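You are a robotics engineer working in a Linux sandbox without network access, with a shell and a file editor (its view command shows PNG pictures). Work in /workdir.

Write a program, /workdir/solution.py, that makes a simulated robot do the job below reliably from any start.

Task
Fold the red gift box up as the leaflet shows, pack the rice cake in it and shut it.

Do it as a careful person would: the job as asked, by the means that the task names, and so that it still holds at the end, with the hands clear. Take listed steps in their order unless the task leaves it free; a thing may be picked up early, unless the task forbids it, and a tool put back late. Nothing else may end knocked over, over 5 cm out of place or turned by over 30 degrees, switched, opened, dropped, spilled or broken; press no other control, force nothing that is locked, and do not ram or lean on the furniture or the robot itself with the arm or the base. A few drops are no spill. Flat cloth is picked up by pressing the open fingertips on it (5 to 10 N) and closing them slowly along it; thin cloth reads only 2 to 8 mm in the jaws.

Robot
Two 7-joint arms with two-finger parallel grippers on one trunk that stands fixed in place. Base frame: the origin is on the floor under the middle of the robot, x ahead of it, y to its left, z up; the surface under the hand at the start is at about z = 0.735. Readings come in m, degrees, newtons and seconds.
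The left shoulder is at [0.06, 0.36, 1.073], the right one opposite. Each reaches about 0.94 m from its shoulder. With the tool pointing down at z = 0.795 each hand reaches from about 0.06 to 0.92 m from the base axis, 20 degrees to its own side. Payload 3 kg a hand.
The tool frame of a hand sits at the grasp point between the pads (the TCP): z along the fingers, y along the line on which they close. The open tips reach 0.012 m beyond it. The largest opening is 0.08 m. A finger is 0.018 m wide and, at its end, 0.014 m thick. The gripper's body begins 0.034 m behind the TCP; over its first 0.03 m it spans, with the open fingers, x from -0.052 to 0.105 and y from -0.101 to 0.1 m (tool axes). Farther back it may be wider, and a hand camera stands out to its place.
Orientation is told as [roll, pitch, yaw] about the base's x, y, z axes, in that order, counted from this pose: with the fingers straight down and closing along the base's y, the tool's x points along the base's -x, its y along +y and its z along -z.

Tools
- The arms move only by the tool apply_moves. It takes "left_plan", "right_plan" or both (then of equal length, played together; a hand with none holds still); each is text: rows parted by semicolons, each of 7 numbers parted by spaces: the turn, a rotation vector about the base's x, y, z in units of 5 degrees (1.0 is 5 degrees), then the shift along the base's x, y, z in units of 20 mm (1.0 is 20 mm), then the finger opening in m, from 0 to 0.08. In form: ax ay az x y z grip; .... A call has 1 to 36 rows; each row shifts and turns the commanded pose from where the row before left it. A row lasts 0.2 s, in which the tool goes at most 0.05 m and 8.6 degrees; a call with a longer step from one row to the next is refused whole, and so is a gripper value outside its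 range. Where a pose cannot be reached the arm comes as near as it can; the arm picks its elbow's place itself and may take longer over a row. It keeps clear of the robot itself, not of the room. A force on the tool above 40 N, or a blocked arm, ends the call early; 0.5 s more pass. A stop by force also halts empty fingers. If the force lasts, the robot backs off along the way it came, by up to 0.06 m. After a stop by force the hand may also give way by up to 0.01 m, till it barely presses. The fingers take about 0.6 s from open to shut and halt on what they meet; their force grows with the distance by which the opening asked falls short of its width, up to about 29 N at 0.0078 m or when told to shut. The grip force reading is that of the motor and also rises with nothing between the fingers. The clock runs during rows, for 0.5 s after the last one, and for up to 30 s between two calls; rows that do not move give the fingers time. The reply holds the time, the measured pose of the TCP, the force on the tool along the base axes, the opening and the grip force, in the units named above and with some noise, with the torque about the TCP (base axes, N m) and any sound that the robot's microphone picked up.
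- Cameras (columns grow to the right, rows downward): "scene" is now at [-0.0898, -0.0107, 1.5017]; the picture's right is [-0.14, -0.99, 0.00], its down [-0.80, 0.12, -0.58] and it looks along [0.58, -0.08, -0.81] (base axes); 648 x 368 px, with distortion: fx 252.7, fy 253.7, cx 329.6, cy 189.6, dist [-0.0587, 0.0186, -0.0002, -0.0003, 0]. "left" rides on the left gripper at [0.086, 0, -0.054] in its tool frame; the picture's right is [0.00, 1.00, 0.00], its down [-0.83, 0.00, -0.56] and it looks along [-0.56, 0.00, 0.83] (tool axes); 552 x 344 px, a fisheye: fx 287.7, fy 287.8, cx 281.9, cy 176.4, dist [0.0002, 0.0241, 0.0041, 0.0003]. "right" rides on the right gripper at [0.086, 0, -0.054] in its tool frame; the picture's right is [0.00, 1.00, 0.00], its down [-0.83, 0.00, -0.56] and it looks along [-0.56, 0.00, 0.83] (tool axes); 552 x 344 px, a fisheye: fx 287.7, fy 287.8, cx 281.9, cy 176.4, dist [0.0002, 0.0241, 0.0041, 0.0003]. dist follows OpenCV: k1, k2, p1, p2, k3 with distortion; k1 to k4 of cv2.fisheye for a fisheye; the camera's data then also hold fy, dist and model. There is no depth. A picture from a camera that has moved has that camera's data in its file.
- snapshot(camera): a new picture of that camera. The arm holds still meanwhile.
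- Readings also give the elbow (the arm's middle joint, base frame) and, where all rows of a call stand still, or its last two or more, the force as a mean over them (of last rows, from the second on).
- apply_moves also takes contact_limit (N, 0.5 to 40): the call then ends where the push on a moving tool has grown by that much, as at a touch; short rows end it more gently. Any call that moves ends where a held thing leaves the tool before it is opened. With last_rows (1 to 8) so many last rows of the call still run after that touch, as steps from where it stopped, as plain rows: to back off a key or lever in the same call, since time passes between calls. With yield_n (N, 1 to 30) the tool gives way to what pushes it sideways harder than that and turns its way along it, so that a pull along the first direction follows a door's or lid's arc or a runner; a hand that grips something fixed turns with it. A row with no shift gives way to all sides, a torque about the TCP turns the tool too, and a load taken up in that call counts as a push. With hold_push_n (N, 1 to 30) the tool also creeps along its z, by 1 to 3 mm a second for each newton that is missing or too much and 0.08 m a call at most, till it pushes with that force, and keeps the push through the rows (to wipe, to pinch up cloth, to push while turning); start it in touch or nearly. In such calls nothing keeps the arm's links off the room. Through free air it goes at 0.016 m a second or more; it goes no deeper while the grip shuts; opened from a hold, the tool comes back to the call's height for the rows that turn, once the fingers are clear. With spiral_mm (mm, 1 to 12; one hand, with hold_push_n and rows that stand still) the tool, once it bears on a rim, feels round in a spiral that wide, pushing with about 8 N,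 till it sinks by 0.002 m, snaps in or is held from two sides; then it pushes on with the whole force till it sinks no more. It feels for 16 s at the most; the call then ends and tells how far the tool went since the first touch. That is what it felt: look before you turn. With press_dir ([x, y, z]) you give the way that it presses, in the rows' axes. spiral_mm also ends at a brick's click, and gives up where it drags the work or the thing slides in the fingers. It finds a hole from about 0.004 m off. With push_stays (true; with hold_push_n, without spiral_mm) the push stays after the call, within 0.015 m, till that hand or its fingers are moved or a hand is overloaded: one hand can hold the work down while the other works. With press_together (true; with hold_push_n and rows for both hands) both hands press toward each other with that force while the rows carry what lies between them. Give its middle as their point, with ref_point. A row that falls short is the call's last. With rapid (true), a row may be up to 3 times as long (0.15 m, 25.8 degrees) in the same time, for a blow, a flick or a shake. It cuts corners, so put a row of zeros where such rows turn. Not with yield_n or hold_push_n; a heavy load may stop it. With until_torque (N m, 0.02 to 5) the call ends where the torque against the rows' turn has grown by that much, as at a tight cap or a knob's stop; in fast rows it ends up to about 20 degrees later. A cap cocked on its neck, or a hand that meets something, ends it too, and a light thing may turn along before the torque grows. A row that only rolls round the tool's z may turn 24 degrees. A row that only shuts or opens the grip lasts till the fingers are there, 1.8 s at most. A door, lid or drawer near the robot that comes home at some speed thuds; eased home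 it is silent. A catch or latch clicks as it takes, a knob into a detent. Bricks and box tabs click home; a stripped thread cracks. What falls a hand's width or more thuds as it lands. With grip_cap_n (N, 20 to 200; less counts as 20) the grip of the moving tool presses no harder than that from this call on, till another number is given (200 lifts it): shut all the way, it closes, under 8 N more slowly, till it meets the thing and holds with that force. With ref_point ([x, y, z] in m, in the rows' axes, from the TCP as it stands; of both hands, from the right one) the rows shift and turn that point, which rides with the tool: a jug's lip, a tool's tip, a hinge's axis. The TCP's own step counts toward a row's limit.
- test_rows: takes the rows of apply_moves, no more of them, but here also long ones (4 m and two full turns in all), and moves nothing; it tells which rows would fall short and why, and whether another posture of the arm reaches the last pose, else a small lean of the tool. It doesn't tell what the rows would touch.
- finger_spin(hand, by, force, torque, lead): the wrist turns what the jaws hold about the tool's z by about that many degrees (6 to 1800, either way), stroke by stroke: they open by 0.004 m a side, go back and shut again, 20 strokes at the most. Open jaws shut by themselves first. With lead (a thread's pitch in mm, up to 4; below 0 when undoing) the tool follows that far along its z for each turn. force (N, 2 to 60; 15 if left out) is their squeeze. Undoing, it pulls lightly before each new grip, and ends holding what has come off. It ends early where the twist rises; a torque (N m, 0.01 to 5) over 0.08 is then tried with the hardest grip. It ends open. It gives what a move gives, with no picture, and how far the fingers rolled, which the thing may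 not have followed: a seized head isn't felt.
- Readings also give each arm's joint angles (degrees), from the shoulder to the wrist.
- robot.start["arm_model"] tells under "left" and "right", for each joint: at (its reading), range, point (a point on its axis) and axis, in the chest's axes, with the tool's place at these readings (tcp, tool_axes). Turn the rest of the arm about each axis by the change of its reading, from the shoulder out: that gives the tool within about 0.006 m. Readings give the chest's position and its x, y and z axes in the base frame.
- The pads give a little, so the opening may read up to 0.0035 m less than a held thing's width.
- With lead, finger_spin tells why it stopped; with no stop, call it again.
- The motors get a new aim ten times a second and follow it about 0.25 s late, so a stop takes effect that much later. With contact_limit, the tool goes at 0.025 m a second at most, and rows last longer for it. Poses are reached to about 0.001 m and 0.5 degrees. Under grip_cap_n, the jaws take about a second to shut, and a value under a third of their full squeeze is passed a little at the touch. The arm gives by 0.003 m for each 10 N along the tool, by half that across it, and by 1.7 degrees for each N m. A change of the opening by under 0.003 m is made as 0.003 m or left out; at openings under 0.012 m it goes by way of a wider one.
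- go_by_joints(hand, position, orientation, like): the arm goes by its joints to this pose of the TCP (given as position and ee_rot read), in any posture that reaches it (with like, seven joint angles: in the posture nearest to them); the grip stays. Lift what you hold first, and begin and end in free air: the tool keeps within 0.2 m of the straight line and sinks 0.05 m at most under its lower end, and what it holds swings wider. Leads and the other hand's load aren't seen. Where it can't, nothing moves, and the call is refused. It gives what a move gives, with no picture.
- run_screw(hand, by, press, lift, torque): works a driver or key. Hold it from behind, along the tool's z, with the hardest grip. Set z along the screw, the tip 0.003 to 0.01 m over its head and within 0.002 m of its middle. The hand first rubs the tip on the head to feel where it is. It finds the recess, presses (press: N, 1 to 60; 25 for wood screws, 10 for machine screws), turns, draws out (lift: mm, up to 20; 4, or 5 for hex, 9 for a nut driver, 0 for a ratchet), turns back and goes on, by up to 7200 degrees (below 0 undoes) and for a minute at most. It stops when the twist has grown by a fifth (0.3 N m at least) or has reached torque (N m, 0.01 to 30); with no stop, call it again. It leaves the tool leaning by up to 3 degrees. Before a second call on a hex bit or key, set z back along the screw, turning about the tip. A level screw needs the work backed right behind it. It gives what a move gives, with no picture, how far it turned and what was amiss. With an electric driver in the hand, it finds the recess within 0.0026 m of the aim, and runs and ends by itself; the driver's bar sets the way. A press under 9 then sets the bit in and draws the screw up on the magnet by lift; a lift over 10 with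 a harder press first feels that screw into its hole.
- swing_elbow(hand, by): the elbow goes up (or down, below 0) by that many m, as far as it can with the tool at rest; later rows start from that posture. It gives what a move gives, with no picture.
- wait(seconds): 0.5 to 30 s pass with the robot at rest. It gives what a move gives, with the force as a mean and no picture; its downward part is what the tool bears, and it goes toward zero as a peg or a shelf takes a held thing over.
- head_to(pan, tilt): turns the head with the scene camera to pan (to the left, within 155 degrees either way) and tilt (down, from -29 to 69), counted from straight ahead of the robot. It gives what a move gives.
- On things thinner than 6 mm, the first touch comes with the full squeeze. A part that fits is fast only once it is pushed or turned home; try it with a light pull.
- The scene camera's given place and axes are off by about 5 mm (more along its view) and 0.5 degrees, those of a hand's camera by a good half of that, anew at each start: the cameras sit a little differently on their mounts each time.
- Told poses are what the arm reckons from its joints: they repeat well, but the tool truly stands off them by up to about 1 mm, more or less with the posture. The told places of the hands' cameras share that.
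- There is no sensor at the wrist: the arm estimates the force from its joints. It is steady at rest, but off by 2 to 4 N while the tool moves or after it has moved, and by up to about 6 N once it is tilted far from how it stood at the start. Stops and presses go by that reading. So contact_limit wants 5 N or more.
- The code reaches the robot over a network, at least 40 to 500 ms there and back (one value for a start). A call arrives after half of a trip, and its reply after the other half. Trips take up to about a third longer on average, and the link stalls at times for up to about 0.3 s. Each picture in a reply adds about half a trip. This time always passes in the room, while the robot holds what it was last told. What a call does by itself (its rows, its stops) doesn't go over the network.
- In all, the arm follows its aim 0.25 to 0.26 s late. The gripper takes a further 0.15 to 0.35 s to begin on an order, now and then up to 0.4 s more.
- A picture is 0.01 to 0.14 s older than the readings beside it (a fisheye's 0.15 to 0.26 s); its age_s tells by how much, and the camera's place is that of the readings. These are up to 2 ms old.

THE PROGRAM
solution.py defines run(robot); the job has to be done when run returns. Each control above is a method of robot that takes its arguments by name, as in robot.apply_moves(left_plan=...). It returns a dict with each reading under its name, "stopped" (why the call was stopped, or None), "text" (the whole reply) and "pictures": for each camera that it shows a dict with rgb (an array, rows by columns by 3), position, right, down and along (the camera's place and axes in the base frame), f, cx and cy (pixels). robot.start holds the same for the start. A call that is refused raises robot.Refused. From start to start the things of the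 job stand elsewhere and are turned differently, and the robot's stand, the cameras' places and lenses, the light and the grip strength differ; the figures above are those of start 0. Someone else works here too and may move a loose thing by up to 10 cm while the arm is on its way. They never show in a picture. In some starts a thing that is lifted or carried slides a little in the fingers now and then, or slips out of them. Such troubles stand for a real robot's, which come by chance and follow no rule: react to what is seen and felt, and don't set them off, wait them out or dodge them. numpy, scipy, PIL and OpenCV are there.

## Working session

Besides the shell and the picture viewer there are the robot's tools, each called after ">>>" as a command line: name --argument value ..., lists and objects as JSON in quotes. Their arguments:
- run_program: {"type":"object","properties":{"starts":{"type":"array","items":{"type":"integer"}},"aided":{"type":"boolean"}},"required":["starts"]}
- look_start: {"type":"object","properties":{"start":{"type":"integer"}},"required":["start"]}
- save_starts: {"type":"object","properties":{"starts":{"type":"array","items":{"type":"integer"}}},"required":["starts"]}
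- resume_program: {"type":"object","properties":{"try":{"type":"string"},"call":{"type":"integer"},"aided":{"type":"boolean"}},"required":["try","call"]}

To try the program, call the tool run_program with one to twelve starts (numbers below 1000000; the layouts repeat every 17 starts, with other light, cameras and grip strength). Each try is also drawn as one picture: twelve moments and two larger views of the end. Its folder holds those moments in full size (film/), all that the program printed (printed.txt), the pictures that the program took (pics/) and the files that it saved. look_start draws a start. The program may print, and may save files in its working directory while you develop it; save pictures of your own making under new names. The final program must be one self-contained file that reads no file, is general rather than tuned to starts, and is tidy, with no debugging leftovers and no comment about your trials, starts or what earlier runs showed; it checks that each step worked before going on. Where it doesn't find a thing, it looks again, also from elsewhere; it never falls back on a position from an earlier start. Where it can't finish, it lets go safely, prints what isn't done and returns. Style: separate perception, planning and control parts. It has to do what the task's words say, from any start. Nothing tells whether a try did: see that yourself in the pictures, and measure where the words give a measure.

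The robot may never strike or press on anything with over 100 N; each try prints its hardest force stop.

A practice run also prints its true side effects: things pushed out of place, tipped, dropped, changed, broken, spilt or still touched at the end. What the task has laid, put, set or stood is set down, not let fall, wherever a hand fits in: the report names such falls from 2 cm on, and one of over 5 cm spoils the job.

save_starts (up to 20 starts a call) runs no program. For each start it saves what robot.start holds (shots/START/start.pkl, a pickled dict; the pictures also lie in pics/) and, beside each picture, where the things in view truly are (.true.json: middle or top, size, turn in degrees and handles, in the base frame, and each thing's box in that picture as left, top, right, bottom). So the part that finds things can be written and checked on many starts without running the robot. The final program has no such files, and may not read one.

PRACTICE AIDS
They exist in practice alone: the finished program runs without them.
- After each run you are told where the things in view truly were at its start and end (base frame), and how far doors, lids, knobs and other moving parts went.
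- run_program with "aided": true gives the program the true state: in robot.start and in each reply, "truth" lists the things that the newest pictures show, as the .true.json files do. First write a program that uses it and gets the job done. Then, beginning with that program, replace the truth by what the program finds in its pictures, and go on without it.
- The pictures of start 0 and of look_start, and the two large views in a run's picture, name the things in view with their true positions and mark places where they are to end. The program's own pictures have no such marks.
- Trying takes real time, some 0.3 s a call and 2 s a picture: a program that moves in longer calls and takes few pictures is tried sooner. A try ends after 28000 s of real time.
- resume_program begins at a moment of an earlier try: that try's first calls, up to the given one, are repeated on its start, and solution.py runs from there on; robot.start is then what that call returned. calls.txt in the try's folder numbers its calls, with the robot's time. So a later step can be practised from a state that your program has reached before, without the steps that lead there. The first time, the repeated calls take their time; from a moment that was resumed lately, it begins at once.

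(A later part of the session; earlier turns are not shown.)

```bash
cd /workdir; cat src/d_job.py
```

```text
# ---------------------------------------------------------------------------------------------
# The job, step by step
# ---------------------------------------------------------------------------------------------

PLAIN, MIRRORED = 1, -1  # mirrored, a plan for the right hand and the right side is played by the left hand on the left side
SIDE = {PLAIN: "right", MIRRORED: "left"}
TRIES = 3
ARM_STIFFNESS = 4.5  # N for each mm


class GiveUp(Exception):
    """A step did not work however often it was tried."""


class Job:
    def __init__(self, robot):
        self.arms = Arms(robot)
        self.eyes = Eyes(self.arms)
        self.box = self.board = self.cake = None
        self.moved_last = ()

    # Means that all steps share

    def now(self, side):
        return self.arms.aimed(self.box.frame.mirrored(side))

    def angle(self, crease):
        return self.box.angles[crease]

    def wall_and_lid(self):
        return self.angle("back wall"), self.angle("back wall") + self.angle("lid")

    def expect(self, angles, shift=0):
        self.box = Box(self.box.frame.moved(shift), {**self.box.angles, **angles})

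    def play(self, side, beats, later=(), **options):
        """After a stop, a hand that holds the box goes back to where it began."""
        frame, before = self.box.frame.mirrored(side), self.now(side)
        hands = {hand for each in beats for hand in each.ways}
        pinching = {hand for hand in hands if self.arms.pinches(frame.hand(hand))}
        self.moved_last = [frame.hand(hand) for hand in hands]
        try:
            self.arms.play(frame, beats, later, **options)
        except Trouble:
            holders = {hand: before[hand] for hand in HANDS if hand not in hands or hand in pinching and self.arms.pinches(frame.hand(hand))}
            if holders:
                self.arms.play(frame, [beat(FOLD, **holders)])
            raise

    def within_reach(self, side, plans):
        """The first of the plans that stretches neither arm, else the one that stretches them least."""
        frame = self.box.frame.mirrored(side)

        def stretch(plan):
            return max(self.arms.arm[frame.hand(hand)].stretch(frame.pose_to_base(pose)) for each in plan for hand, way in each.ways.items() for pose in way)
        return min(plans, key=lambda plan: max(stretch(plan), 1))

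    def bear_down(self, side, hand, force):
        """A hand that touches the card sinks or rises until it presses with about that force."""
        missing = force - self.arms.force(self.box.frame.mirrored(side).hand(hand))[2]
        if abs(missing) > 3:
            self.play(side, bear_down(self.now(side), hand, np.clip(missing / ARM_STIFFNESS, -3, 3.5)))

    def back_off(self):
        free = [hand for hand in self.moved_last if not self.arms.pinches(hand)]
        if free:
            with contextlib.suppress(Trouble):
                self.arms.play(GROUND, draw_back(self.arms.aimed(GROUND), free))

    def look(self, changed=()):
        """Measures the box anew; if it is not to be made out, again from farther off."""
        for _ in range(TRIES):
            box = locate_box(self.box, self.eyes.views(), changed)
            if box:
                self.box = box
                return
            self.back_off()
        raise GiveUp("the box is not to be seen")

    def attempt(self, what, step, *arguments):
        """Repeats a step until it tells that it has worked."""
        for _ in range(TRIES):
            try:
                if step(*arguments):
                    return
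                print(f"Trying to {what}: it has not worked yet.")
            except Trouble as trouble:
                print(f"Trying to {what}: {trouble}.")
                self.back_off()
                if self.board:
                    self.look([crease for crease in ("front wall", "back wall", "lid") if self.angle(crease) < 80])
        raise GiveUp(f"could not {what}")

    def folded(self, crease, expected, least):
        """Looks whether a crease has been folded far enough."""
        self.expect({crease: expected})
        self.look([crease])
        return (self.angle(crease) - least) * (expected - least) >= 0

    def hold(self, side, hand, plan):
        """Unless the hand pinches card already, it takes hold by the plan."""
        def take():
            self.play(side, plan(self.now(side)))
            if not self.arms.pinches(holder):
                raise Trouble("the jaws are empty")
            return True
        holder = self.box.frame.mirrored(side).hand(hand)
        if not self.arms.pinches(holder):
            self.attempt("take hold of the box", take)

    def hold_front_wall(self, side=PLAIN):
        self.hold(side, "left", lambda now: take_front_wall(now, self.angle("front wall")))

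    def hold_lid(self, low):
        self.hold(MIRRORED, "left", lambda now: take_lid(now, *self.wall_and_lid(), low))

    def regrip_lid(self, low, changed):
        """Lets the box settle on the board before it is measured."""
        self.play(MIRRORED, set_gap(self.now(MIRRORED), "left", 30))
        self.look(changed)
        self.play(MIRRORED, retake_lid(*self.wall_and_lid(), low))

    # Finding things and making room

    def survey(self):
        blank = find_blank(self.eyes.views())
        if not blank:
            pan, tilt = self.arms.reply["head pan, tilt"]
            self.arms.call("head_to", pan=-20 * np.sign(pan), tilt=tilt)
            self.arms.play(GROUND.moved(420, -120), survey(0))
            return False
        self.box, views = blank, []
        for view in (0, 1):
            self.play(PLAIN, survey(view))
            views += self.eyes.views()
        blank = self.eyes.calibrate(find_blank(views) or blank, views)
        if blank:
            self.box, self.board = blank, find_board(views, blank.frame)
            self.cake = find_cake(views, self.board, self.board.origin, 560)
        return bool(blank)

    def search_cake(self):
        """The left hand looks down where the cake was last seen, then round about."""
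        middle = self.cake.centre if self.cake else self.board.to_base((-60, BOARD_HALF[1], 20))
        for u, v in ((0, 0), (-120, 60), (-60, -150), (-140, -330)):
            frame = cake_frame(self.cake or Cake(middle, 90, 0))
            frame = Frame(middle + (u, v, 0), frame.yaw if u == v == 0 else 0)
            self.arms.play(frame, over_cake(self.arms.aimed(frame), 190))
            cake = find_cake(self.eyes.views(), self.board, frame.origin, 260)
            if cake:
                self.cake = cake
                return
        raise GiveUp("the rice cake is not to be seen")

    def make_room(self):
        self.arms.spread_elbows()
        self.attempt("find the flat box", self.survey)
        if not self.cake:
            self.search_cake()
        if not choose_workplace(self.board, self.cake):
            self.attempt("move the rice cake aside", self.move_cake_aside)

    def move_cake_aside(self):
        place = choose_cake_place(self.board, self.workplace())
        self.attempt("pick the rice cake up", self.pick_cake)
        self.set_cake_down(place)
        self.search_cake()
        self.play(PLAIN, survey(1))
        return np.linalg.norm(self.cake.centre - place.centre) < 40

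    def workplace(self):
        return choose_workplace(self.board, self.cake) or choose_workplace(self.board) or self.board.moved(-160)

    # Leaflet step 2: front and back wall

    def fold_long_walls(self):
        side = MIRRORED if self.box.frame.yaw > 20 else PLAIN
        self.attempt("ease the back crease", self.ease_back_crease, side)
        self.attempt("fold the front wall", self.fold_front_wall, side)
        self.attempt("fold the back wall", self.fold_back_wall, side)
        self.attempt("bring the box to the workplace", self.carry_box, side)
        if side == MIRRORED:
            self.play(side, let_go_front(self.now(side)))
            self.look()

    def overhang(self):
        return -BOARD_HALF[0] - self.board.from_base(self.box.frame.to_base((-HALF_WIDTH - WALL, 0, 0)))[0]

    def slide_to_edge(self):
        distance = 26 - self.overhang()
        self.play(PLAIN, self.within_reach(PLAIN, [slide_forward(distance, *edges) for edges in ((WING_EDGE, WING_EDGE), (WING_EDGE, FLAP_EDGE), (FLAP_EDGE, WING_EDGE))]))
        self.expect({}, -distance)
        self.look()
        return self.overhang() > 12

    def offer_front_edge(self):
        """A pad only gets under the front edge where that overhangs the board."""
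        if self.overhang() < 12 and self.angle("front wall") < 12:
            self.attempt("slide the blank over the board's edge", self.slide_to_edge)

    def press_blank(self, side, u, force):
        self.play(side, touch_blank(self.now(side), u))
        self.bear_down(side, "right", force)

    def ease_back_crease(self, side):
        self.offer_front_edge()
        self.press_blank(side, 70, 22)
        self.play(side, ease_back_crease(self.now(side)))
        self.press_blank(side, 12, 27)
        self.play(side, leave_front_edge())
        self.expect({"front wall": 0}, 3)
        return self.folded("back wall", 11, 6)

    def fold_front_wall(self, side):
        self.offer_front_edge()
        if self.now(side)["right"].point[2] > 25:
            self.press_blank(side, 12, 27)
        self.play(side, fold_front_wall(self.now(side)))
        self.expect({"back wall": 11}, 2)
        return self.folded("front wall", 64, 48)

    def fold_back_wall(self, side):
        self.play(side, hold_side_flap())
        self.bear_down(side, "left", 18)
        wall = max(self.angle("back wall"), 11)
        self.play(side, self.within_reach(side, [fold_back_wall(self.now(side), wall, *jaws) for jaws in ((10, 76), (-32, 40))]))
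        self.expect({}, -6)
        return self.folded("back wall", 61, 46)

    def carry_box(self, side):
        self.hold_front_wall(side)
        frame, target = self.box.frame.mirrored(side), self.workplace()
        self.play(side, carry(self.now(side), *frame.from_base(target.origin)[:2], side * (target.yaw - frame.yaw)))
        self.box = self.box._replace(frame=target)
        self.look()
        return np.linalg.norm(self.box.frame.origin - target.origin) < 15 and abs(self.box.frame.yaw - target.yaw) < 6

    # Leaflet steps 3 and 4: ears and outer walls

    def fold_ears_and_flaps(self):
        for end in ("back", "front"):
            self.attempt(f"fold the right {end} ear", self.fold_ear, PLAIN, end)
        self.attempt("raise the right side", self.raise_side, PLAIN)
        self.expect({"back wall": self.angle("back wall") + 3})
        self.hold_lid(False)
        self.play(PLAIN, let_go_front(self.now(PLAIN)))
        self.look()
        for end in ("front", "back"):
            self.attempt(f"fold the left {end} ear", self.fold_ear, MIRRORED, end)
        self.regrip_lid(False, ["back wall"])
        self.attempt("raise the left side", self.raise_side, MIRRORED)

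    def hold_for_side(self, side):
        if side == PLAIN:
            self.hold_front_wall()
        else:
            self.hold_lid(False)

    def fold_ear(self, side, end):
        self.hold_for_side(side)
        self.play(side, fold_ear(1 if end == "back" else -1, self.angle(f"{end} wall") + 1))
        return self.folded(f"{SIDE[side]} {end} ear", 70, 48)

    def raise_side(self, side):
        self.hold_for_side(side)
        self.play(side, raise_side(self.now(side), *{PLAIN: (224, 4), MIRRORED: (98, 6.5)}[side]))
        return self.folded(f"{SIDE[side]} outer wall", 45, 32)

    # Leaflet step 5: inner walls

    def fold_double_walls(self):
        self.attempt("set the front and back wall upright", self.bar_left_side)
        self.attempt("fold the right double wall", self.fold_double_wall, PLAIN)
        self.hold_lid(True)
        self.lift_bar()
        self.attempt("fold the left double wall", self.fold_double_wall, MIRRORED)

    def bar_left_side(self):
        """The left palm holds the left flap over the ears, and with them both long walls, while the right side is folded."""
        self.hold_lid(False)
        if self.angle("left wall top") > 70:
            self.lift_bar()
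        self.attempt("right the back wall", self.right_back_wall)
        self.play(MIRRORED, bar_side(self.now(MIRRORED)))
        self.play(MIRRORED, let_go_lid(self.now(MIRRORED)))
        self.play(PLAIN, park(self.now(PLAIN)))
        self.expect({"front wall": 84, "back wall": 85, "lid": 0, "right outer wall": 18, "left outer wall": 90, "left wall top": 90,
                     "left front ear": 90, "left back ear": 90}, 15)
        self.look(["back wall", "front wall", "right outer wall"])
        return min(self.angle("front wall"), self.angle("back wall")) > 72

    def right_back_wall(self):
        self.hold_lid(False)
        self.play(MIRRORED, swing_lid(self.now(MIRRORED), 85 - self.angle("back wall")))
        self.expect({"lid": 4}, -5)
        return self.folded("back wall", 80, 66)

    def lift_bar(self):
        self.play(MIRRORED, lift_bar(self.now(MIRRORED)))
        self.expect({"left outer wall": 47, "left wall top": 54, "left front ear": 83})
        self.regrip_lid(True, ["left outer wall"])

    def fold_double_wall(self, side):
        outer, top, inner = (f"{SIDE[side]} {part}" for part in ("outer wall", "wall top", "inner wall"))
        if side == MIRRORED:
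            self.hold_lid(True)
        self.arms.heard = ""
        with contextlib.suppress(Trouble):
            self.play(side, roll_side(side == PLAIN or self.angle(outer) < 34))
            self.latch(side)
        latched = "click" in self.arms.heard
        if latched:
            self.expect({outer: 90, top: 82, inner: 98, f"{SIDE[side]} front ear": 90, f"{SIDE[side]} back ear": 90, "front wall": 88, "back wall": 88})
            if side == MIRRORED:
                self.play(side, let_go_lid(self.now(side)))
        self.play(side, leave_side(self.now(side)))
        self.look([] if latched else [outer, top, inner])
        return latched

    def latch(self, side):
        """The tab lies over its slot when the double wall is squeezed just flat, but a hard squeeze keeps it from going down."""
        hand, asked = SIDE[side], 7.0
        self.play(side, seat_side())
        for _ in range(7):
            self.play(side, squeeze_side(asked, 21))
            gap, grip = self.arms.gap(hand), self.arms.grip(hand)
            if gap < DOUBLE_WALL - 1.5:
                return
            for stroke in (press_side(asked, 10.5), squeeze_side(asked, 13)):
                if "click" not in self.arms.heard:
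                    self.play(side, stroke)
            if "click" in self.arms.heard:
                self.play(side, squeeze_side(0, 20))
                return
            stiffness = np.clip(grip / max(gap - asked, 0.5), 2, 8)
            asked = max(DOUBLE_WALL - (10 if gap < DOUBLE_WALL + 0.5 else max(12, grip + 3)) / stiffness, 0)

    # The rice cake

    def open_lid(self):
        self.attempt("fold the left lid wing", self.fold_wing, MIRRORED)
        self.attempt("bend the lid back", self.push_lid_back)
        self.play(PLAIN, leave_side(self.now(PLAIN)))
        self.look()

    def push_lid_back(self):
        self.hold(PLAIN, "right", clamp_side)
        self.play(MIRRORED, push_lid_back(self.now(MIRRORED), self.angle("back wall")))
        return self.folded("lid", -53, -38)

    def holds_cake(self):
        return self.arms.aim["left"].gap == CAKE_GAP and self.arms.grip("left") > 2.5

    def cake_stays(self):
        """Looks whether the cake still lies where the hand is going."""
        before, self.cake = self.cake, find_cake(self.eyes.views(), self.board, self.cake.centre, 200) or self.cake
        return np.linalg.norm(self.cake.centre - before.centre) < 12

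    def pick_cake(self):
        self.moved_last = ["left"]
        self.search_cake()
        for _ in range(TRIES):
            frame = cake_frame(self.cake)
            self.arms.play(frame, over_cake(self.arms.aimed(frame), 70))
            if self.cake_stays():
                break
        frame = cake_frame(self.cake)
        self.arms.play(frame, over_cake(self.arms.aimed(frame), 50)[:1])
        self.arms.play(frame, astride_cake(), contact_limit=6)
        if not self.cake_stays():
            raise Trouble("the rice cake has moved")
        self.arms.play(frame, lift_cake())
        if not self.holds_cake():
            self.set_cake_down(self.cake)
        return self.holds_cake()

    def set_cake_down(self, place):
        frame = cake_frame(place)
        self.arms.play(frame, set_cake_down(self.arms.aimed(frame)))
        self.cake = place

    def pack_cake(self):
        self.attempt("pack the rice cake", self.lay_cake)
        self.play(MIRRORED, park(self.now(MIRRORED)))

    def lay_cake(self):
        if not self.holds_cake():
            self.attempt("pick the rice cake up", self.pick_cake)
        self.play(PLAIN, bring_cake(self.now(PLAIN)), lay_cake(0))
        if self.holds_cake():
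            cake = find_held_cake(self.eyes.views(), self.arms.aim["left"])
            self.play(PLAIN, lay_cake(np.clip(-self.box.frame.from_base(cake.centre)[1], -30, 30)))
        self.look()
        return cake_is_inside(self.box, self.eyes.views())

    # Leaflet steps 6 and 7: wings, tuck flap and lid

    def fold_lid_flaps(self):
        self.attempt("right the lid", self.right_lid)
        self.attempt("fold the tuck flap", self.fold_tuck)
        self.hold(PLAIN, "left", take_side_wall)
        self.play(MIRRORED, let_go_lid(self.now(MIRRORED)))
        self.look(["lid"])
        self.attempt("fold the right lid wing", self.fold_wing, PLAIN)
        self.play(PLAIN, park(self.now(PLAIN)))
        self.play(MIRRORED, leave_side(self.now(MIRRORED)))
        self.look(["lid"])

    def right_lid(self):
        self.hold_lid(True)
        self.play(MIRRORED, set_lid(self.now(MIRRORED), *self.wall_and_lid(), [(88, 103), (88, 85)]))
        return self.folded("lid", -2, -15)

    def fold_tuck(self):
        self.hold_lid(True)
        self.play(PLAIN, fold_tuck(*self.wall_and_lid()))
        return self.folded("tuck flap", 66, 48)

    def fold_wing(self, side):
        if side == PLAIN:
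            self.hold(PLAIN, "left", take_side_wall)
        else:
            self.hold(PLAIN, "right", clamp_side)
        wall, lid = self.wall_and_lid()
        self.play(side, fold_wing(self.now(side), wall, lid + 3))
        return self.folded(f"{SIDE[side]} lid wing", 74, 52)

    def shut_lid(self):
        self.attempt("shut the lid", self.tuck_lid_in)

    def guide_wings(self):
        wall, lid = self.wall_and_lid()
        self.play(PLAIN, take_wings(wall, lid) + wings_in(wall, lid, 147) + crease_lid(wall))
        self.expect({"left lid wing": 87, "right lid wing": 87, "tuck flap": 63}, -4)
        return self.folded("lid", 35, 24)

    def tuck_lid_in(self):
        if self.angle("lid") < 24:
            self.attempt("guide the wings into the box", self.guide_wings)
        self.play(MIRRORED, hold_wall_top())
        if self.angle("lid") < 40:
            self.expect({"lid": 41}, 3)
        self.look()
        wall, lid = self.wall_and_lid()
        self.play(MIRRORED, take_ridge(wall, lid, min(self.angle("tuck flap"), 64)) + lower_lid(wall) + tuck_in(wall) + press_lid(59))
        for side in (PLAIN, MIRRORED):
            self.play(side, park(self.now(side)))
        self.expect({"tuck flap": 88}, 5)
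        return self.folded("lid", 90, 82)

    def let_go(self):
        if self.holds_cake():
            self.set_cake_down(self.cake)
        now = self.arms.aimed(GROUND)
        self.arms.play(GROUND, [beat(**{hand: now[hand]._replace(gap=max(now[hand].gap, 24)) for hand in HANDS})])
        for _ in range(2):
            self.arms.play(GROUND, draw_back(self.arms.aimed(GROUND), HANDS))


def run(robot):
    job = Job(robot)
    stages = [("finding the things", job.make_room), ("front and back wall", job.fold_long_walls), ("ears and outer walls", job.fold_ears_and_flaps),
              ("inner walls", job.fold_double_walls), ("opening the lid", job.open_lid), ("packing the rice cake", job.pack_cake),
              ("lid wings and tuck flap", job.fold_lid_flaps), ("shutting the lid", job.shut_lid)]
    for index, (_, stage) in enumerate(stages):
        try:
            stage()
        except (GiveUp, Trouble) as reason:
            print(f"Stopped: {reason}. Not done: {', '.join(name for name, _ in stages[index:])}.")
            with contextlib.suppress(Trouble):
                job.let_go()
            return
    print("The box is folded, packed and shut.")
```

```bash
cd /workdir; cat src/c_plan.py
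```

```text
# ---------------------------------------------------------------------------------------------
# Planning
# ---------------------------------------------------------------------------------------------

FRONT, BACK = (-HALF_WIDTH, CARD / 2), (HALF_WIDTH, CARD / 2)  # (u, z) of the two long creases


def attitude(yaw=0.0, back=0.0, side=0.0):
    """Tool axes. At yaw 0 the jaws close along v with the camera in front; the wrist leans to +u by back, to +v by side."""
    return turn("y", back) @ turn("x", -side) @ turn("z", yaw) @ FINGERS_DOWN


def put(spot, point, axes, gap):
    """The pose that brings a spot of the tool to a point."""
    return Pose(np.asarray(point, float) - axes @ np.asarray(spot, float), axes, gap)


def pad(finger, point, axes, gap):
    """The end of the pad of the finger on the tool's +y (1) or -y (-1) side is at the point."""
    return put((0, finger * gap / 2, TIP), point, axes, gap)


def tips(point, axes, gap):
    """The fingertips stand on the point, with their lowest corner at its height."""
    corners = np.array([(x, y, z) for x, z in ((-9, 8.5), (-5.5, TIP), (5.5, TIP), (9, 8.5))
                        for y in (-gap / 2 - 13, gap / 2 + 13)])
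    pose = put((0, 0, TIP), point, axes, gap)
    return shifted(pose, z=point[2] - (corners @ axes[2] + pose.point[2]).min())


def shifted(pose, u=0.0, v=0.0, z=0.0):
    return pose._replace(point=pose.point + (u, v, z))


def drawn_back(pose, distance):
    return pose._replace(point=pose.point - distance * pose.axes[:, 2])


def at_height(pose, z):
    return shifted(pose, z=z - pose.point[2])


def about(crease, radius, elevation, v):
    """A point at that radius from a long crease; elevation counts from +u."""
    c, s = cos_sin(elevation)
    return np.array([crease[0] + radius * c, v, crease[1] + radius * s])


def mirror(pose):
    flip = np.diag([1.0, -1.0, 1.0])
    return Pose(flip @ pose.point, flip @ pose.axes @ flip, pose.gap)


def both(step, way, rows=1):
    """The right hand goes the way, and the left one its mirror image."""
    return beat(step, rows, right=way, left=[mirror(pose) for pose in way])


HAND_ROOM = np.array([(25, 355), (47, 225), (82, 170)])  # corners (u, v) of the room that the left hand needs beside the box


def cake_clearance(workplace, cake):
    """How far the cake lies from the left hand's room, and from where the hand that takes it would meet the box."""
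    hull, middle = workplace.from_base(cake_hull(cake))[:, None, :2], workplace.from_base(cake.centre)[:2]
    return min((hull - HAND_ROOM).max(2).min(), np.linalg.norm(np.maximum(np.abs(middle - (57, 0)) - (108, 100), 0)) - 115)


def choose_workplace(board, cake=None):
    """The place that the arms reach best of those where the box stands on the board, away from the leaflet and from the cake."""
    def fits(place):
        floor = board.from_base(place.to_base([(u, v, 0) for u, v in PANELS["floor"].outline]))
        return ((np.abs(floor[:, :2]) < BOARD_HALF - 15).all() and board.from_base(place.origin)[0] <= -115
                and (cake is None or cake_clearance(place, cake) >= 10))

    def strain(place):
        x, y, _ = place.origin
        return np.hypot(2.5 * (x - 455), y + 160 - 1.5 * max(x - 470, 0))
    places = [GROUND.moved(x, y, yaw=-2) for x in range(410, 541, 5) for y in range(-260, -39, 5) if x <= 490 or y >= -90]
    return min(filter(fits, places), key=strain, default=None)


def choose_cake_place(board, workplace):
    """On the table along the left edge of the board, no farther off than it takes."""
    cakes = [Cake(board.to_base((u, BOARD_HALF[1] + 65, CAKE_SIZE[2] / 2 - BOARD)), board.yaw, 0) for u in range(-60, 151, 10)]
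    return max(cakes, key=lambda cake: min(cake_clearance(workplace, cake), 25))


def draw_back(now, hands):
    return [beat(BRISK, **{hand: shifted(drawn_back(now[hand], 30), z=30) for hand in hands})]


def survey(view):
    """Both hands look down on the blank: first from the front, then from the sides."""
    pose = (tips((20, -150, 240), attitude(back=15), 76), tips((50, -175, 200), attitude(90), 76))[view]
    return [both(FAST, [pose])._replace(free=True)]


WING_EDGE, FLAP_EDGE = (200, 110), (57, 185)


def slide_forward(distance, left, right):
    """Each hand pushes the far edge of the lid wing or of the side flap on its side."""
    def pusher(edge, pushed, z):
        return tips((edge[0] - pushed, -edge[1], z), attitude(90, back=-12), 4)

    def pushers(pushed, z):
        return dict(left=mirror(pusher(left, pushed, z)), right=pusher(right, pushed, z))
    return [fly(**pushers(-8, 60)), beat(BRISK, **pushers(-8, 8)), beat(SLOW, **pushers(-8, -0.6)), beat(7, **pushers(distance, -0.6)),
            beat(BRISK, **pushers(distance - 4, 20)), both(FAST, [tips((40, -165, 150), attitude(90), 76)])]


def swung(pose, pivot, axis, angle):
    """The pose after a turn about a line through the pivot."""
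    swing = turn(axis, angle)
    return Pose(swing @ (pose.point - pivot) + pivot, swing @ pose.axes, pose.gap)


def wall_grip(angle, v, gap=0, reach=40):
    """Jaws astride the front wall, which stands at that angle from flat."""
    return Pose(about(FRONT, reach, 180 - angle, v), attitude(-90, back=angle - 90), gap)


def front_scoop(u, z, back=-26, side=0):
    return pad(-1, (u, 18, z), attitude(-90, back, side), 24)


def floor_holder(u, z):
    return tips((u, -95, z), attitude(back=30), 76)


def scoop_arc(crease, radius, end):
    start = [front_scoop(-104, -3), front_scoop(-100, 0, -28), front_scoop(-97, 5, -32)]
    arc = [front_scoop(*about(crease, radius, 180 - a, 0)[::2], -32, np.interp(a, (25, 90), (0, 18))) for a in steps(600 / radius, end)]
    return start, arc


def touch_blank(now, u):
    return [fly(right=[at_height(now["right"], max(now["right"].point[2], 36)), floor_holder(u, 26)]),
            beat(BRISK, right=floor_holder(u, 11)), beat(SLOW, right=floor_holder(u, -1))]


def bear_down(now, hand, depth):
    return [beat(SLOW, **{hand: shifted(now[hand], z=-depth)})]


def scoop_front_edge(now, start):
    return [fly(left=[at_height(now["left"], max(now["left"].point[2], 56)), front_scoop(-112, 40)]), beat(BRISK, left=front_scoop(-112, 6)),
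            beat(SLOW, left=[front_scoop(-112, -3), *start])]


def ease_back_crease(now):
    """With the back wall held down, lifting the front edge off the board's step leaves the lid standing clear of the board."""
    start, arc = scoop_arc(BACK, 142, 52)
    down = [shifted(pose, u=-3) for pose in arc[::-1]] + [front_scoop(-110, -3)]
    return [*scoop_front_edge(now, start), beat(BRISK, left=arc), beat(BRISK, left=down)]


def leave_front_edge():
    return [beat(BRISK, left=[front_scoop(-130, -2), front_scoop(-130, 50)])]


def fold_front_wall(now):
    start, arc = scoop_arc(FRONT, 50, 132)
    return [*scoop_front_edge(now, start), beat(FOLD, left=arc), beat(rows=2), beat(BRISK, left=arc[::-1][:7] + [front_scoop(-90, 66, -32, 10)])]


def hold_side_flap():
    def holder(z):
        return tips((-4, 166, z), attitude(-90, side=24), 46)
    return [fly(left=[shifted(holder(90), u=-60, v=-30), holder(40)]), beat(BRISK, left=holder(11)), beat(3, left=holder(-1))]


def fold_back_wall(now, wall, v, gap):
    """The fingers get under the far edge of the lid and bring it over."""
    def pusher(radius, elevation):
        return put((9, 0, TIP), about(BACK, radius, elevation, v), attitude(back=18), gap)
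    under, above = max(wall - 3, 5), pusher(208, wall + 11)
    arc = [pusher(196, under)] + [pusher(182, a) for a in steps(under + 11, 140)]
    return [fly(right=[shifted(now["right"], z=35), shifted(above, u=-90, v=-60, z=40), shifted(above, z=25)]),
            beat(BRISK, right=pusher(208, under)),
            beat(FOLD, right=arc[:2]), beat(30, right=arc[2:]), beat(rows=2),
            beat(right=arc[::-1][:6] + [pusher(228, 72)])]


def take_front_wall(now, angle):
    grip = wall_grip(angle, 70, 30, reach=32)
    return [fly(left=[at_height(now["left"], 100), drawn_back(grip, 70)], right=tips((60, -220, 200), attitude(), 76)),
            beat(BRISK, left=grip), beat(left=grip._replace(gap=0))]


def ear_point(end, wall, fold, along, up):
    """A point of the right ear of the front (-1) or back (1) wall: along from its hinge, up from the wall's foot."""
    (cw, sw), (cf, sf) = cos_sin(wall), cos_sin(fold)
    return np.array([end * (HALF_WIDTH + up * cw - along * sf * sw), -95 - along * cf, CARD / 2 + up * sw + along * sf * cw])


def fold_ear(end, wall):
    """The pad of the outer finger meets the free edge of the front (-1) or back (1) ear aslant and sweeps it round."""
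    slant = 45 if end > 0 else 35
    axes = attitude(end * slant, back=-10 if end > 0 else 0, side=-6)

    def pusher(fold):
        along, up = np.interp(fold, (45, 90), (40, 32)), np.interp(fold, (45, 90), (30, 24))
        return pad(-1, ear_point(end, wall, fold, along, up) - (0, 0, 9), axes, 40)
    c, s = cos_sin(slant)
    start = shifted(pusher(0), u=end * 12 * s, v=-12 * c)
    arc = [pusher(fold) for fold in steps(0, 130 if end > 0 else 122, 15)]
    return [fly(right=at_height(start, 95)), beat(BRISK, right=start), beat(FOLD, right=arc), beat(),
            beat(BRISK, right=arc[::-1][:5] + [shifted(arc[3], u=end * 4, v=-4)]), beat(right=at_height(arc[3], 95))]


def carry(now, u, v, yaw):
    """The free hand goes along, which keeps it out of the way and the box in its sight."""
    return [beat(BRISK, **{hand: shifted(swung(now[hand], np.zeros(3), "z", yaw), u, v) for hand in HANDS})]


def beside(radius, elevation, inward=0.0, z=CARD / 2):
    """A point at that radius from a line along the right side; elevation counts from outward."""
    c, s = cos_sin(elevation)
    return np.array([0, -HALF_LENGTH + inward - radius * c, z + radius * s])


def raise_side(now, pivot, tilt):
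    """The left hand tips the box about a line at v = pivot, so that the right one gets a pad under the side flap and folds it up."""
    def scoop(point):
        return pad(-1, point, attitude(side=-27), 44)
    tipped = swung(now["left"], np.array([0, pivot, 0]), "x", -tilt)
    arc = [scoop(beside(np.interp(a, (20, 90), (112, 100)), a)) for a in steps(16, 106)]
    return [fly(right=[at_height(now["right"], 100), scoop((0, -240, 70))]), beat(BRISK, left=tipped, right=scoop((0, -238, 12))),
            beat(FOLD, right=scoop((0, -217, 14))), beat(FOLD, left=now["left"], right=arc[0]), beat(BRISK, right=arc), beat(),
            beat(BRISK, right=arc[::-1][:5] + [scoop(beside(135, 45))])]


def let_go_front(now):
    opened = now["left"]._replace(gap=30)
    return [beat(left=opened), beat(left=[drawn_back(opened, 50), tips((-20, 230, 170), attitude(-45), 40)])]


def lid_grip(wall, lid, gap, low=False):
    """The left jaws astride the left edge of the lid; they reach past the wing at its upper end."""
    along, v, lean = (62, 85, 45) if low else (70, 80, 50)
    return Pose(on_lid(wall, lid, along, 0, v), attitude(90, back=90 - lid, side=lean), gap)


def take_lid(now, wall, lid, low=False):
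    grip = lid_grip(wall, lid, 46, low)
    return [fly(left=[at_height(now["left"], 190), drawn_back(grip, 70)]), beat(BRISK, left=grip), beat(left=grip._replace(gap=0))]


def set_gap(now, hand, gap):
    return [beat(**{hand: now[hand]._replace(gap=gap)})]


def retake_lid(wall, lid, low):
    return [beat(FOLD, left=lid_grip(wall, lid, 30, low)), beat(left=lid_grip(wall, lid, 0, low))]


def swing_lid(now, angle):
    return [beat(FOLD, left=[swung(now["left"], about(BACK, 0, 0, 0), "y", -a) for a in steps(0, angle)[1:]])]


def let_go_lid(now):
    opened = now["left"]._replace(gap=40)
    return [beat(left=opened), beat(left=drawn_back(opened, 70))]


def palm(u, v, z, lean=10, back=-23):
    """The inner edge of the right palm, where it meets the back of the rear finger, is at the point."""
    return put((-20, -25, -34), (u, v, z), attitude(90, back=back, side=-lean), 0)


def bar_side(now):
    """The palm lays the side flap over while the fingers right the front wall; the wall top then locks both ears.

    The hand leans toward the robot until it is down, or the wall's edge would jam on the finger's sloping back.
    """
    rise = [palm(-88, v, z, 14, 0) for v, z in ((-230, 58), (-204, 58), (-184, 76), (-160, 88), (-125, 88))]
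    return [fly(right=[at_height(now["right"], 130), at_height(rise[0], 80)]), beat(BRISK, right=rise), beat(BRISK, right=palm(-98, -100, 86)),
            beat(FOLD, right=palm(-98, -77, 86)), beat(FOLD, right=palm(-44, -75, 89)), beat(FOLD, right=palm(-42, -72, 69, 5)),
            beat(SLOW, right=[palm(-37, -70, 65, 2, -10), palm(-35, -68, 62, 0, 0), palm(-35, -64, 55, 0, 0)]), beat()]


def lift_bar(now):
    return [beat(FOLD, right=shifted(now["right"], u=-12, z=3)), beat(BRISK, right=[palm(-64, -90, 100, 8, 0), palm(-75, -170, 130, 8, 0)])]


ROLL_U = -15


def side_jaws(inward, z, side, gap):
    return put((0, 0, TIP), beside(0, 0, inward, z) + (ROLL_U, 0, 0), attitude(side=side), gap)


def roll_side(pinned):
    """The back of the inner finger rolls the flap over the ears, until the jaws stand astride the double wall.

    A flap that the ears pin down is first lifted with the jaws shut, so that the outer finger clears the board.
    """
    def pusher(point, lean=15, gap=64):
        return put((0, gap / 2 + 13, TIP), point + (ROLL_U, 0, 0), attitude(side=-lean), gap)
    if pinned:
        rise = [pusher(beside(np.interp(a, (20, 55), (114, 103)), a), np.interp(a, (30, 70), (30, 15)), 0) for a in steps(7, 70, 9)]
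        lift = [beat(FOLD, right=rise[:3]), beat(BRISK, right=rise[3:]), beat(right=pusher(beside(104, 74)), rows=3)]
    else:
        rise = [pusher(beside(104, a)) for a in steps(30, 74)]
        lift = [beat(BRISK, right=rise)]
    over = [pusher(beside(np.interp(a, (90, 180), (44, 50)), a, 3.4, 62)) for a in steps(100, 180, 20)]
    return [fly(right=[at_height(shifted(rise[0], v=-34), 150), shifted(rise[0], v=-24)]), *lift, beat(BRISK, right=pusher(beside(104, 88))),
            beat(FOLD, right=over), beat(right=side_jaws(15, 47, -13, 48), rows=3),
            beat(FOLD, right=[side_jaws(17, 38, -10, 48), side_jaws(14, 22, 0, 48)])]


DOUBLE_WALL = 9.3


def seat_side():
    return [beat(FOLD, right=side_jaws(5, 22, 0, 24), rows=3)]


def squeeze_side(gap, z=22):
    """The jaws swing the inner wall up against the ears, which brings its tab over the slot."""
    return [beat(SLOW, right=side_jaws(4, z, 0, 15)), beat(right=side_jaws(4, z, 0, gap)), beat(rows=2)]


def press_side(gap, z):
    """The palm comes down on the wall top."""
    return [beat(2, right=side_jaws(4, z, 0, gap)), beat(rows=2)]


def clamp_side(now):
    grip = side_jaws(4, 26, 0, 32)
    return [fly(right=[tips((-10, -220, 150), attitude(40, side=-25), 32), shifted(drawn_back(grip, 80), u=-15, v=-50), drawn_back(grip, 60)]), beat(BRISK, right=grip), beat(right=grip._replace(gap=0))]


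def leave_side(now):
    opened = now["right"]._replace(gap=24)
    return [beat(right=opened), beat(BRISK, right=drawn_back(opened, 50)), beat(right=[shifted(drawn_back(opened, 80), v=-60), PARKED])]


def on_lid(wall, lid, along, depth, v):
    """A point along the lid from its hinge and at a depth in front of its inner face; lid counts from +u."""
    c, s = cos_sin(lid)
    return about(BACK, WALL, wall, v) + (along * c - depth * s, 0, along * s + depth * c)


PARKED = tips((0, -240, 170), attitude(70, side=-25), 40)


def park(now):
    return [beat(right=[at_height(now["right"], max(now["right"].point[2], 150)), PARKED])]


def push_lid_back(now, wall):
    def pusher(lid, depth=0):
        return put((-9, 0, TIP), on_lid(wall, lid, 116, depth, -60), attitude(), 0)
    arc = [pusher(lid) for lid in steps(wall, -12)]
    start = pusher(wall, 24)
    return [fly(right=[at_height(now["right"], 230), at_height(start, 230)]), beat(BRISK, right=start), beat(BRISK, right=arc), beat(),
            beat(BRISK, right=[pusher(lid) for lid in steps(0, 60)] + [pusher(60, 30)]), beat(right=[shifted(pusher(60, 30), v=-130), PARKED])]


def set_lid(now, wall, lid, stages):
    """The left hand, which holds the lid, takes the back wall and the lid through the stages, each a pair of angles."""
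    def moved(to_wall, to_lid):
        pose = swung(now["left"], on_lid(wall, lid, 0, 0, 0), "y", lid - to_lid)
        return shifted(pose, *(on_lid(to_wall, lid, 0, 0, 0) - on_lid(wall, lid, 0, 0, 0)))
    stages = np.array([(wall, lid), *stages])
    return [beat(FOLD, left=[moved(*angles) for angles in np.linspace(a, b, 6)[1:]]) for a, b in zip(stages, stages[1:])]


CAKE_GAP = 34.2  # asking for this gap gives a grip that holds the cake without denting it


def cake_frame(cake):
    """At the middle of the cake with v along it, whichever way round suits the left wrist."""
    return Frame(cake.centre, (cake.yaw + 165) % 180 - 75)


def cake_jaws(z, gap):
    return Pose(np.array([0.0, 0.0, z]), attitude(-90), gap)


def over_cake(now, z):
    return [fly(left=[at_height(now["left"], max(now["left"].point[2], z)), cake_jaws(z, 72)])]


def astride_cake():
    return [beat(SLOW + 1, left=cake_jaws(CAKE_GRIP_HEIGHT, 72))]


def lift_cake():
    return [beat(left=cake_jaws(CAKE_GRIP_HEIGHT, CAKE_GAP)), beat(rows=3), beat(FOLD, left=cake_jaws(26, CAKE_GAP))]


def set_cake_down(now):
    return [beat(30, left=[at_height(now["left"], 70), cake_jaws(70, CAKE_GAP)]), beat(FOLD, left=cake_jaws(CAKE_GRIP_HEIGHT + 2, CAKE_GAP)),
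            beat(left=cake_jaws(CAKE_GRIP_HEIGHT + 2, 60)), beat(BRISK, left=cake_jaws(110, 60))]


CAKE_LOW = Pose(np.array([7, 0, 45.0]), attitude(-90, back=-14), CAKE_GAP)


def bring_cake(now):
    """The cake is turned beside the box, clear of the folded wing, and the hand leans toward the robot to clear the lid."""
    over = shifted(CAKE_LOW, u=-10, z=85)
    return [beat(BRISK, left=at_height(now["left"], 130)), beat(30, left=[shifted(over, v=np.clip(now["left"].point[1], 220, 300)), over])]


def lay_cake(v):
    """The hand goes down at v as far as the fingers fit between the walls."""
    low = shifted(CAKE_LOW, v=v)
    opened = low._replace(gap=48)
    return [beat(BRISK, left=[shifted(low, u=-10, z=85), shifted(low, z=40)]), beat(FOLD, left=low), beat(left=opened),
            beat(BRISK, left=shifted(opened, u=-10, z=90))]


def fold_wing(now, wall, lid):
    """The rear finger, reaching in from the side, sweeps the right wing round."""
    def pusher(depth, v):
        return put((-7, -30, TIP), on_lid(wall, lid, 54, depth, v), attitude(90, back=90 - lid, side=-52), 60)
    start = pusher(-25, -124)
    arc = [pusher(*spot) for spot in ((-3, -124), (18, -118), (32, -105), (38, -88), (35, -72), (30, -58))]
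    clear = drawn_back(now["right"], 60)
    return [fly(right=[clear, tips((clear.point[0], -170, 170), attitude(45, side=-25), 60), drawn_back(start, 50)]), beat(BRISK, right=start), beat(FOLD, right=arc), beat(),
            beat(BRISK, right=[arc[4], arc[3], pusher(36, -125)]), beat(right=drawn_back(pusher(36, -125), 50))]


def on_tuck(wall, lid, fold, radius, v):
    """A point on the outside of the tuck flap."""
    c, s = cos_sin(fold)
    return on_lid(wall, lid, LID + radius * c + CARD / 2 * s, radius * s - CARD / 2 * c, v)


def fold_tuck(wall, lid):
    """The front finger sweeps the tuck flap over; the other one stays behind the lid."""
    def pusher(fold):
        behind = np.interp(lid + fold, (150, 190), (13, 0))
        return put((0, -38 - behind, TIP), on_tuck(wall, lid, fold, 38, 30), attitude(-90), 76)
    arc = [pusher(fold) for fold in steps(0, 130, 15)]
    start = shifted(arc[0], u=14)
    return [fly(left=[shifted(start, v=150, z=50), shifted(start, z=50)]), beat(BRISK, left=start), beat(FOLD, left=arc), beat(),
            beat(BRISK, left=[pusher(100), pusher(70), shifted(pusher(70), z=25)])]


def take_side_wall(now):
    grip = Pose(np.array([-25, 95, 54.0]), attitude(back=-32), 28)
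    return [fly(left=[shifted(now["left"], u=-40, v=110), drawn_back(grip, 110), drawn_back(grip, 50)]), beat(BRISK, left=grip), beat(left=grip._replace(gap=0))]


def wing_jaws(wall, lid, outward=0.0):
    """The right hand is astride the lid's right edge: the outer fingertip presses the wing in, the inner one lies on the lid."""
    axes = turn("y", 0.45 * (90 - lid)) @ turn("z", -45) @ attitude(back=45)
    return pad(-1, on_lid(wall, lid, 58, 22, -84 - outward), axes, 35)


def take_wings(wall, lid):
    near = wing_jaws(wall, lid, 22)
    return [both(FAST, [drawn_back(near, 50)])._replace(free=True), both(BRISK, [near]), both(SLOW, [wing_jaws(wall, lid)])]


def wings_in(wall, start, end):
    return [both(SLOW + 2, [wing_jaws(wall, lid) for lid in steps(start, end, 8)[1:]])]


def crease_lid(wall):
    """The outer fingers pass outside the walls while the inner ones push the lid on, so that it stays down far enough to keep the wings in."""
    def jaws(lid, outward):
        pose = wing_jaws(wall, 147, outward)
        return shifted(pose, *(on_lid(wall, lid, 62, 0, 0) - on_lid(wall, 147, 62, 0, 0)))
    return [both(SLOW + 2, [jaws(147, 20), jaws(158, 26), jaws(166, 26)]), both(FOLD, [jaws(lid, 26) for lid in (150, 135, 120)]),
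            both(FAST, [drawn_back(jaws(115, 30), 50)])]


def hold_wall_top():
    def holder(z):
        return put((5.5, 0, TIP), (-8, 102.5, z), attitude(-90, side=22), 40)
    return [fly(left=shifted(holder(100), v=25)), beat(BRISK, left=holder(68)), beat(3, left=holder(54.5))]


RIDGE_GAP, RIDGE_LEAN = 31, 28


def ridge_jaws(wall, lid, fold, lean, gap, radius=38):
    """The right hand is astride the ridge between lid and tuck flap, with its front pad's end on the flap."""
    return pad(1, on_tuck(wall, lid, fold, radius, 5), attitude(90, back=-lean, side=-15), gap)


def take_ridge(wall, lid, fold):
    """The front finger comes down on the tuck flap and folds it under the lid, which stays up until the flap's edge has passed the front wall."""
    start = ridge_jaws(wall, lid, fold, RIDGE_LEAN, 56, 40)
    arc = [ridge_jaws(wall, *angles, RIDGE_LEAN, 56, 40) for angles in ((lid, 80), (134, 95), (138, 110), (143, 122))]
    return [fly(right=drawn_back(start, 50)), beat(BRISK, right=drawn_back(start, 8)), beat(SLOW, right=[start, *arc])]


def lower_lid(wall):
    return [beat(SLOW, 2, right=ridge_jaws(wall, 146, 123, RIDGE_LEAN, 44)), beat(SLOW, 2, right=ridge_jaws(wall, 148, 124, RIDGE_LEAN, RIDGE_GAP)),
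            beat(SLOW, right=ridge_jaws(wall, 153, 124, RIDGE_LEAN, RIDGE_GAP))]


def tuck_in(wall):
    """The front finger stays over the front wall and guides the flap in, while the hand rocks back and its rear finger pushes the lid down."""
    def jaws(lid, fold, lean):
        radius = (RIDGE_GAP * cos_sin(180 - lid + lean)[1] - CARD / 2) / cos_sin(fold)[1]
        return ridge_jaws(wall, lid, fold, lean, RIDGE_GAP, radius)
    return [beat(SLOW, right=[jaws(*stage) for stage in ((158, 116, 24), (163, 106, 15), (168, 99, 6), (174, 94, -4))])]


def press_lid(z):
    """Without leaving the lid, the fingertips slide to its front edge and press it home."""
    def presser(u, z):
        return tips((u, 5, z), attitude(90, side=-15), RIDGE_GAP)
    return [beat(2, right=presser(-22, 64)), beat(2, right=presser(-22, z)), beat(rows=2), beat(SLOW, right=presser(-22, 68)), beat(BRISK, right=presser(-22, 110))]
```

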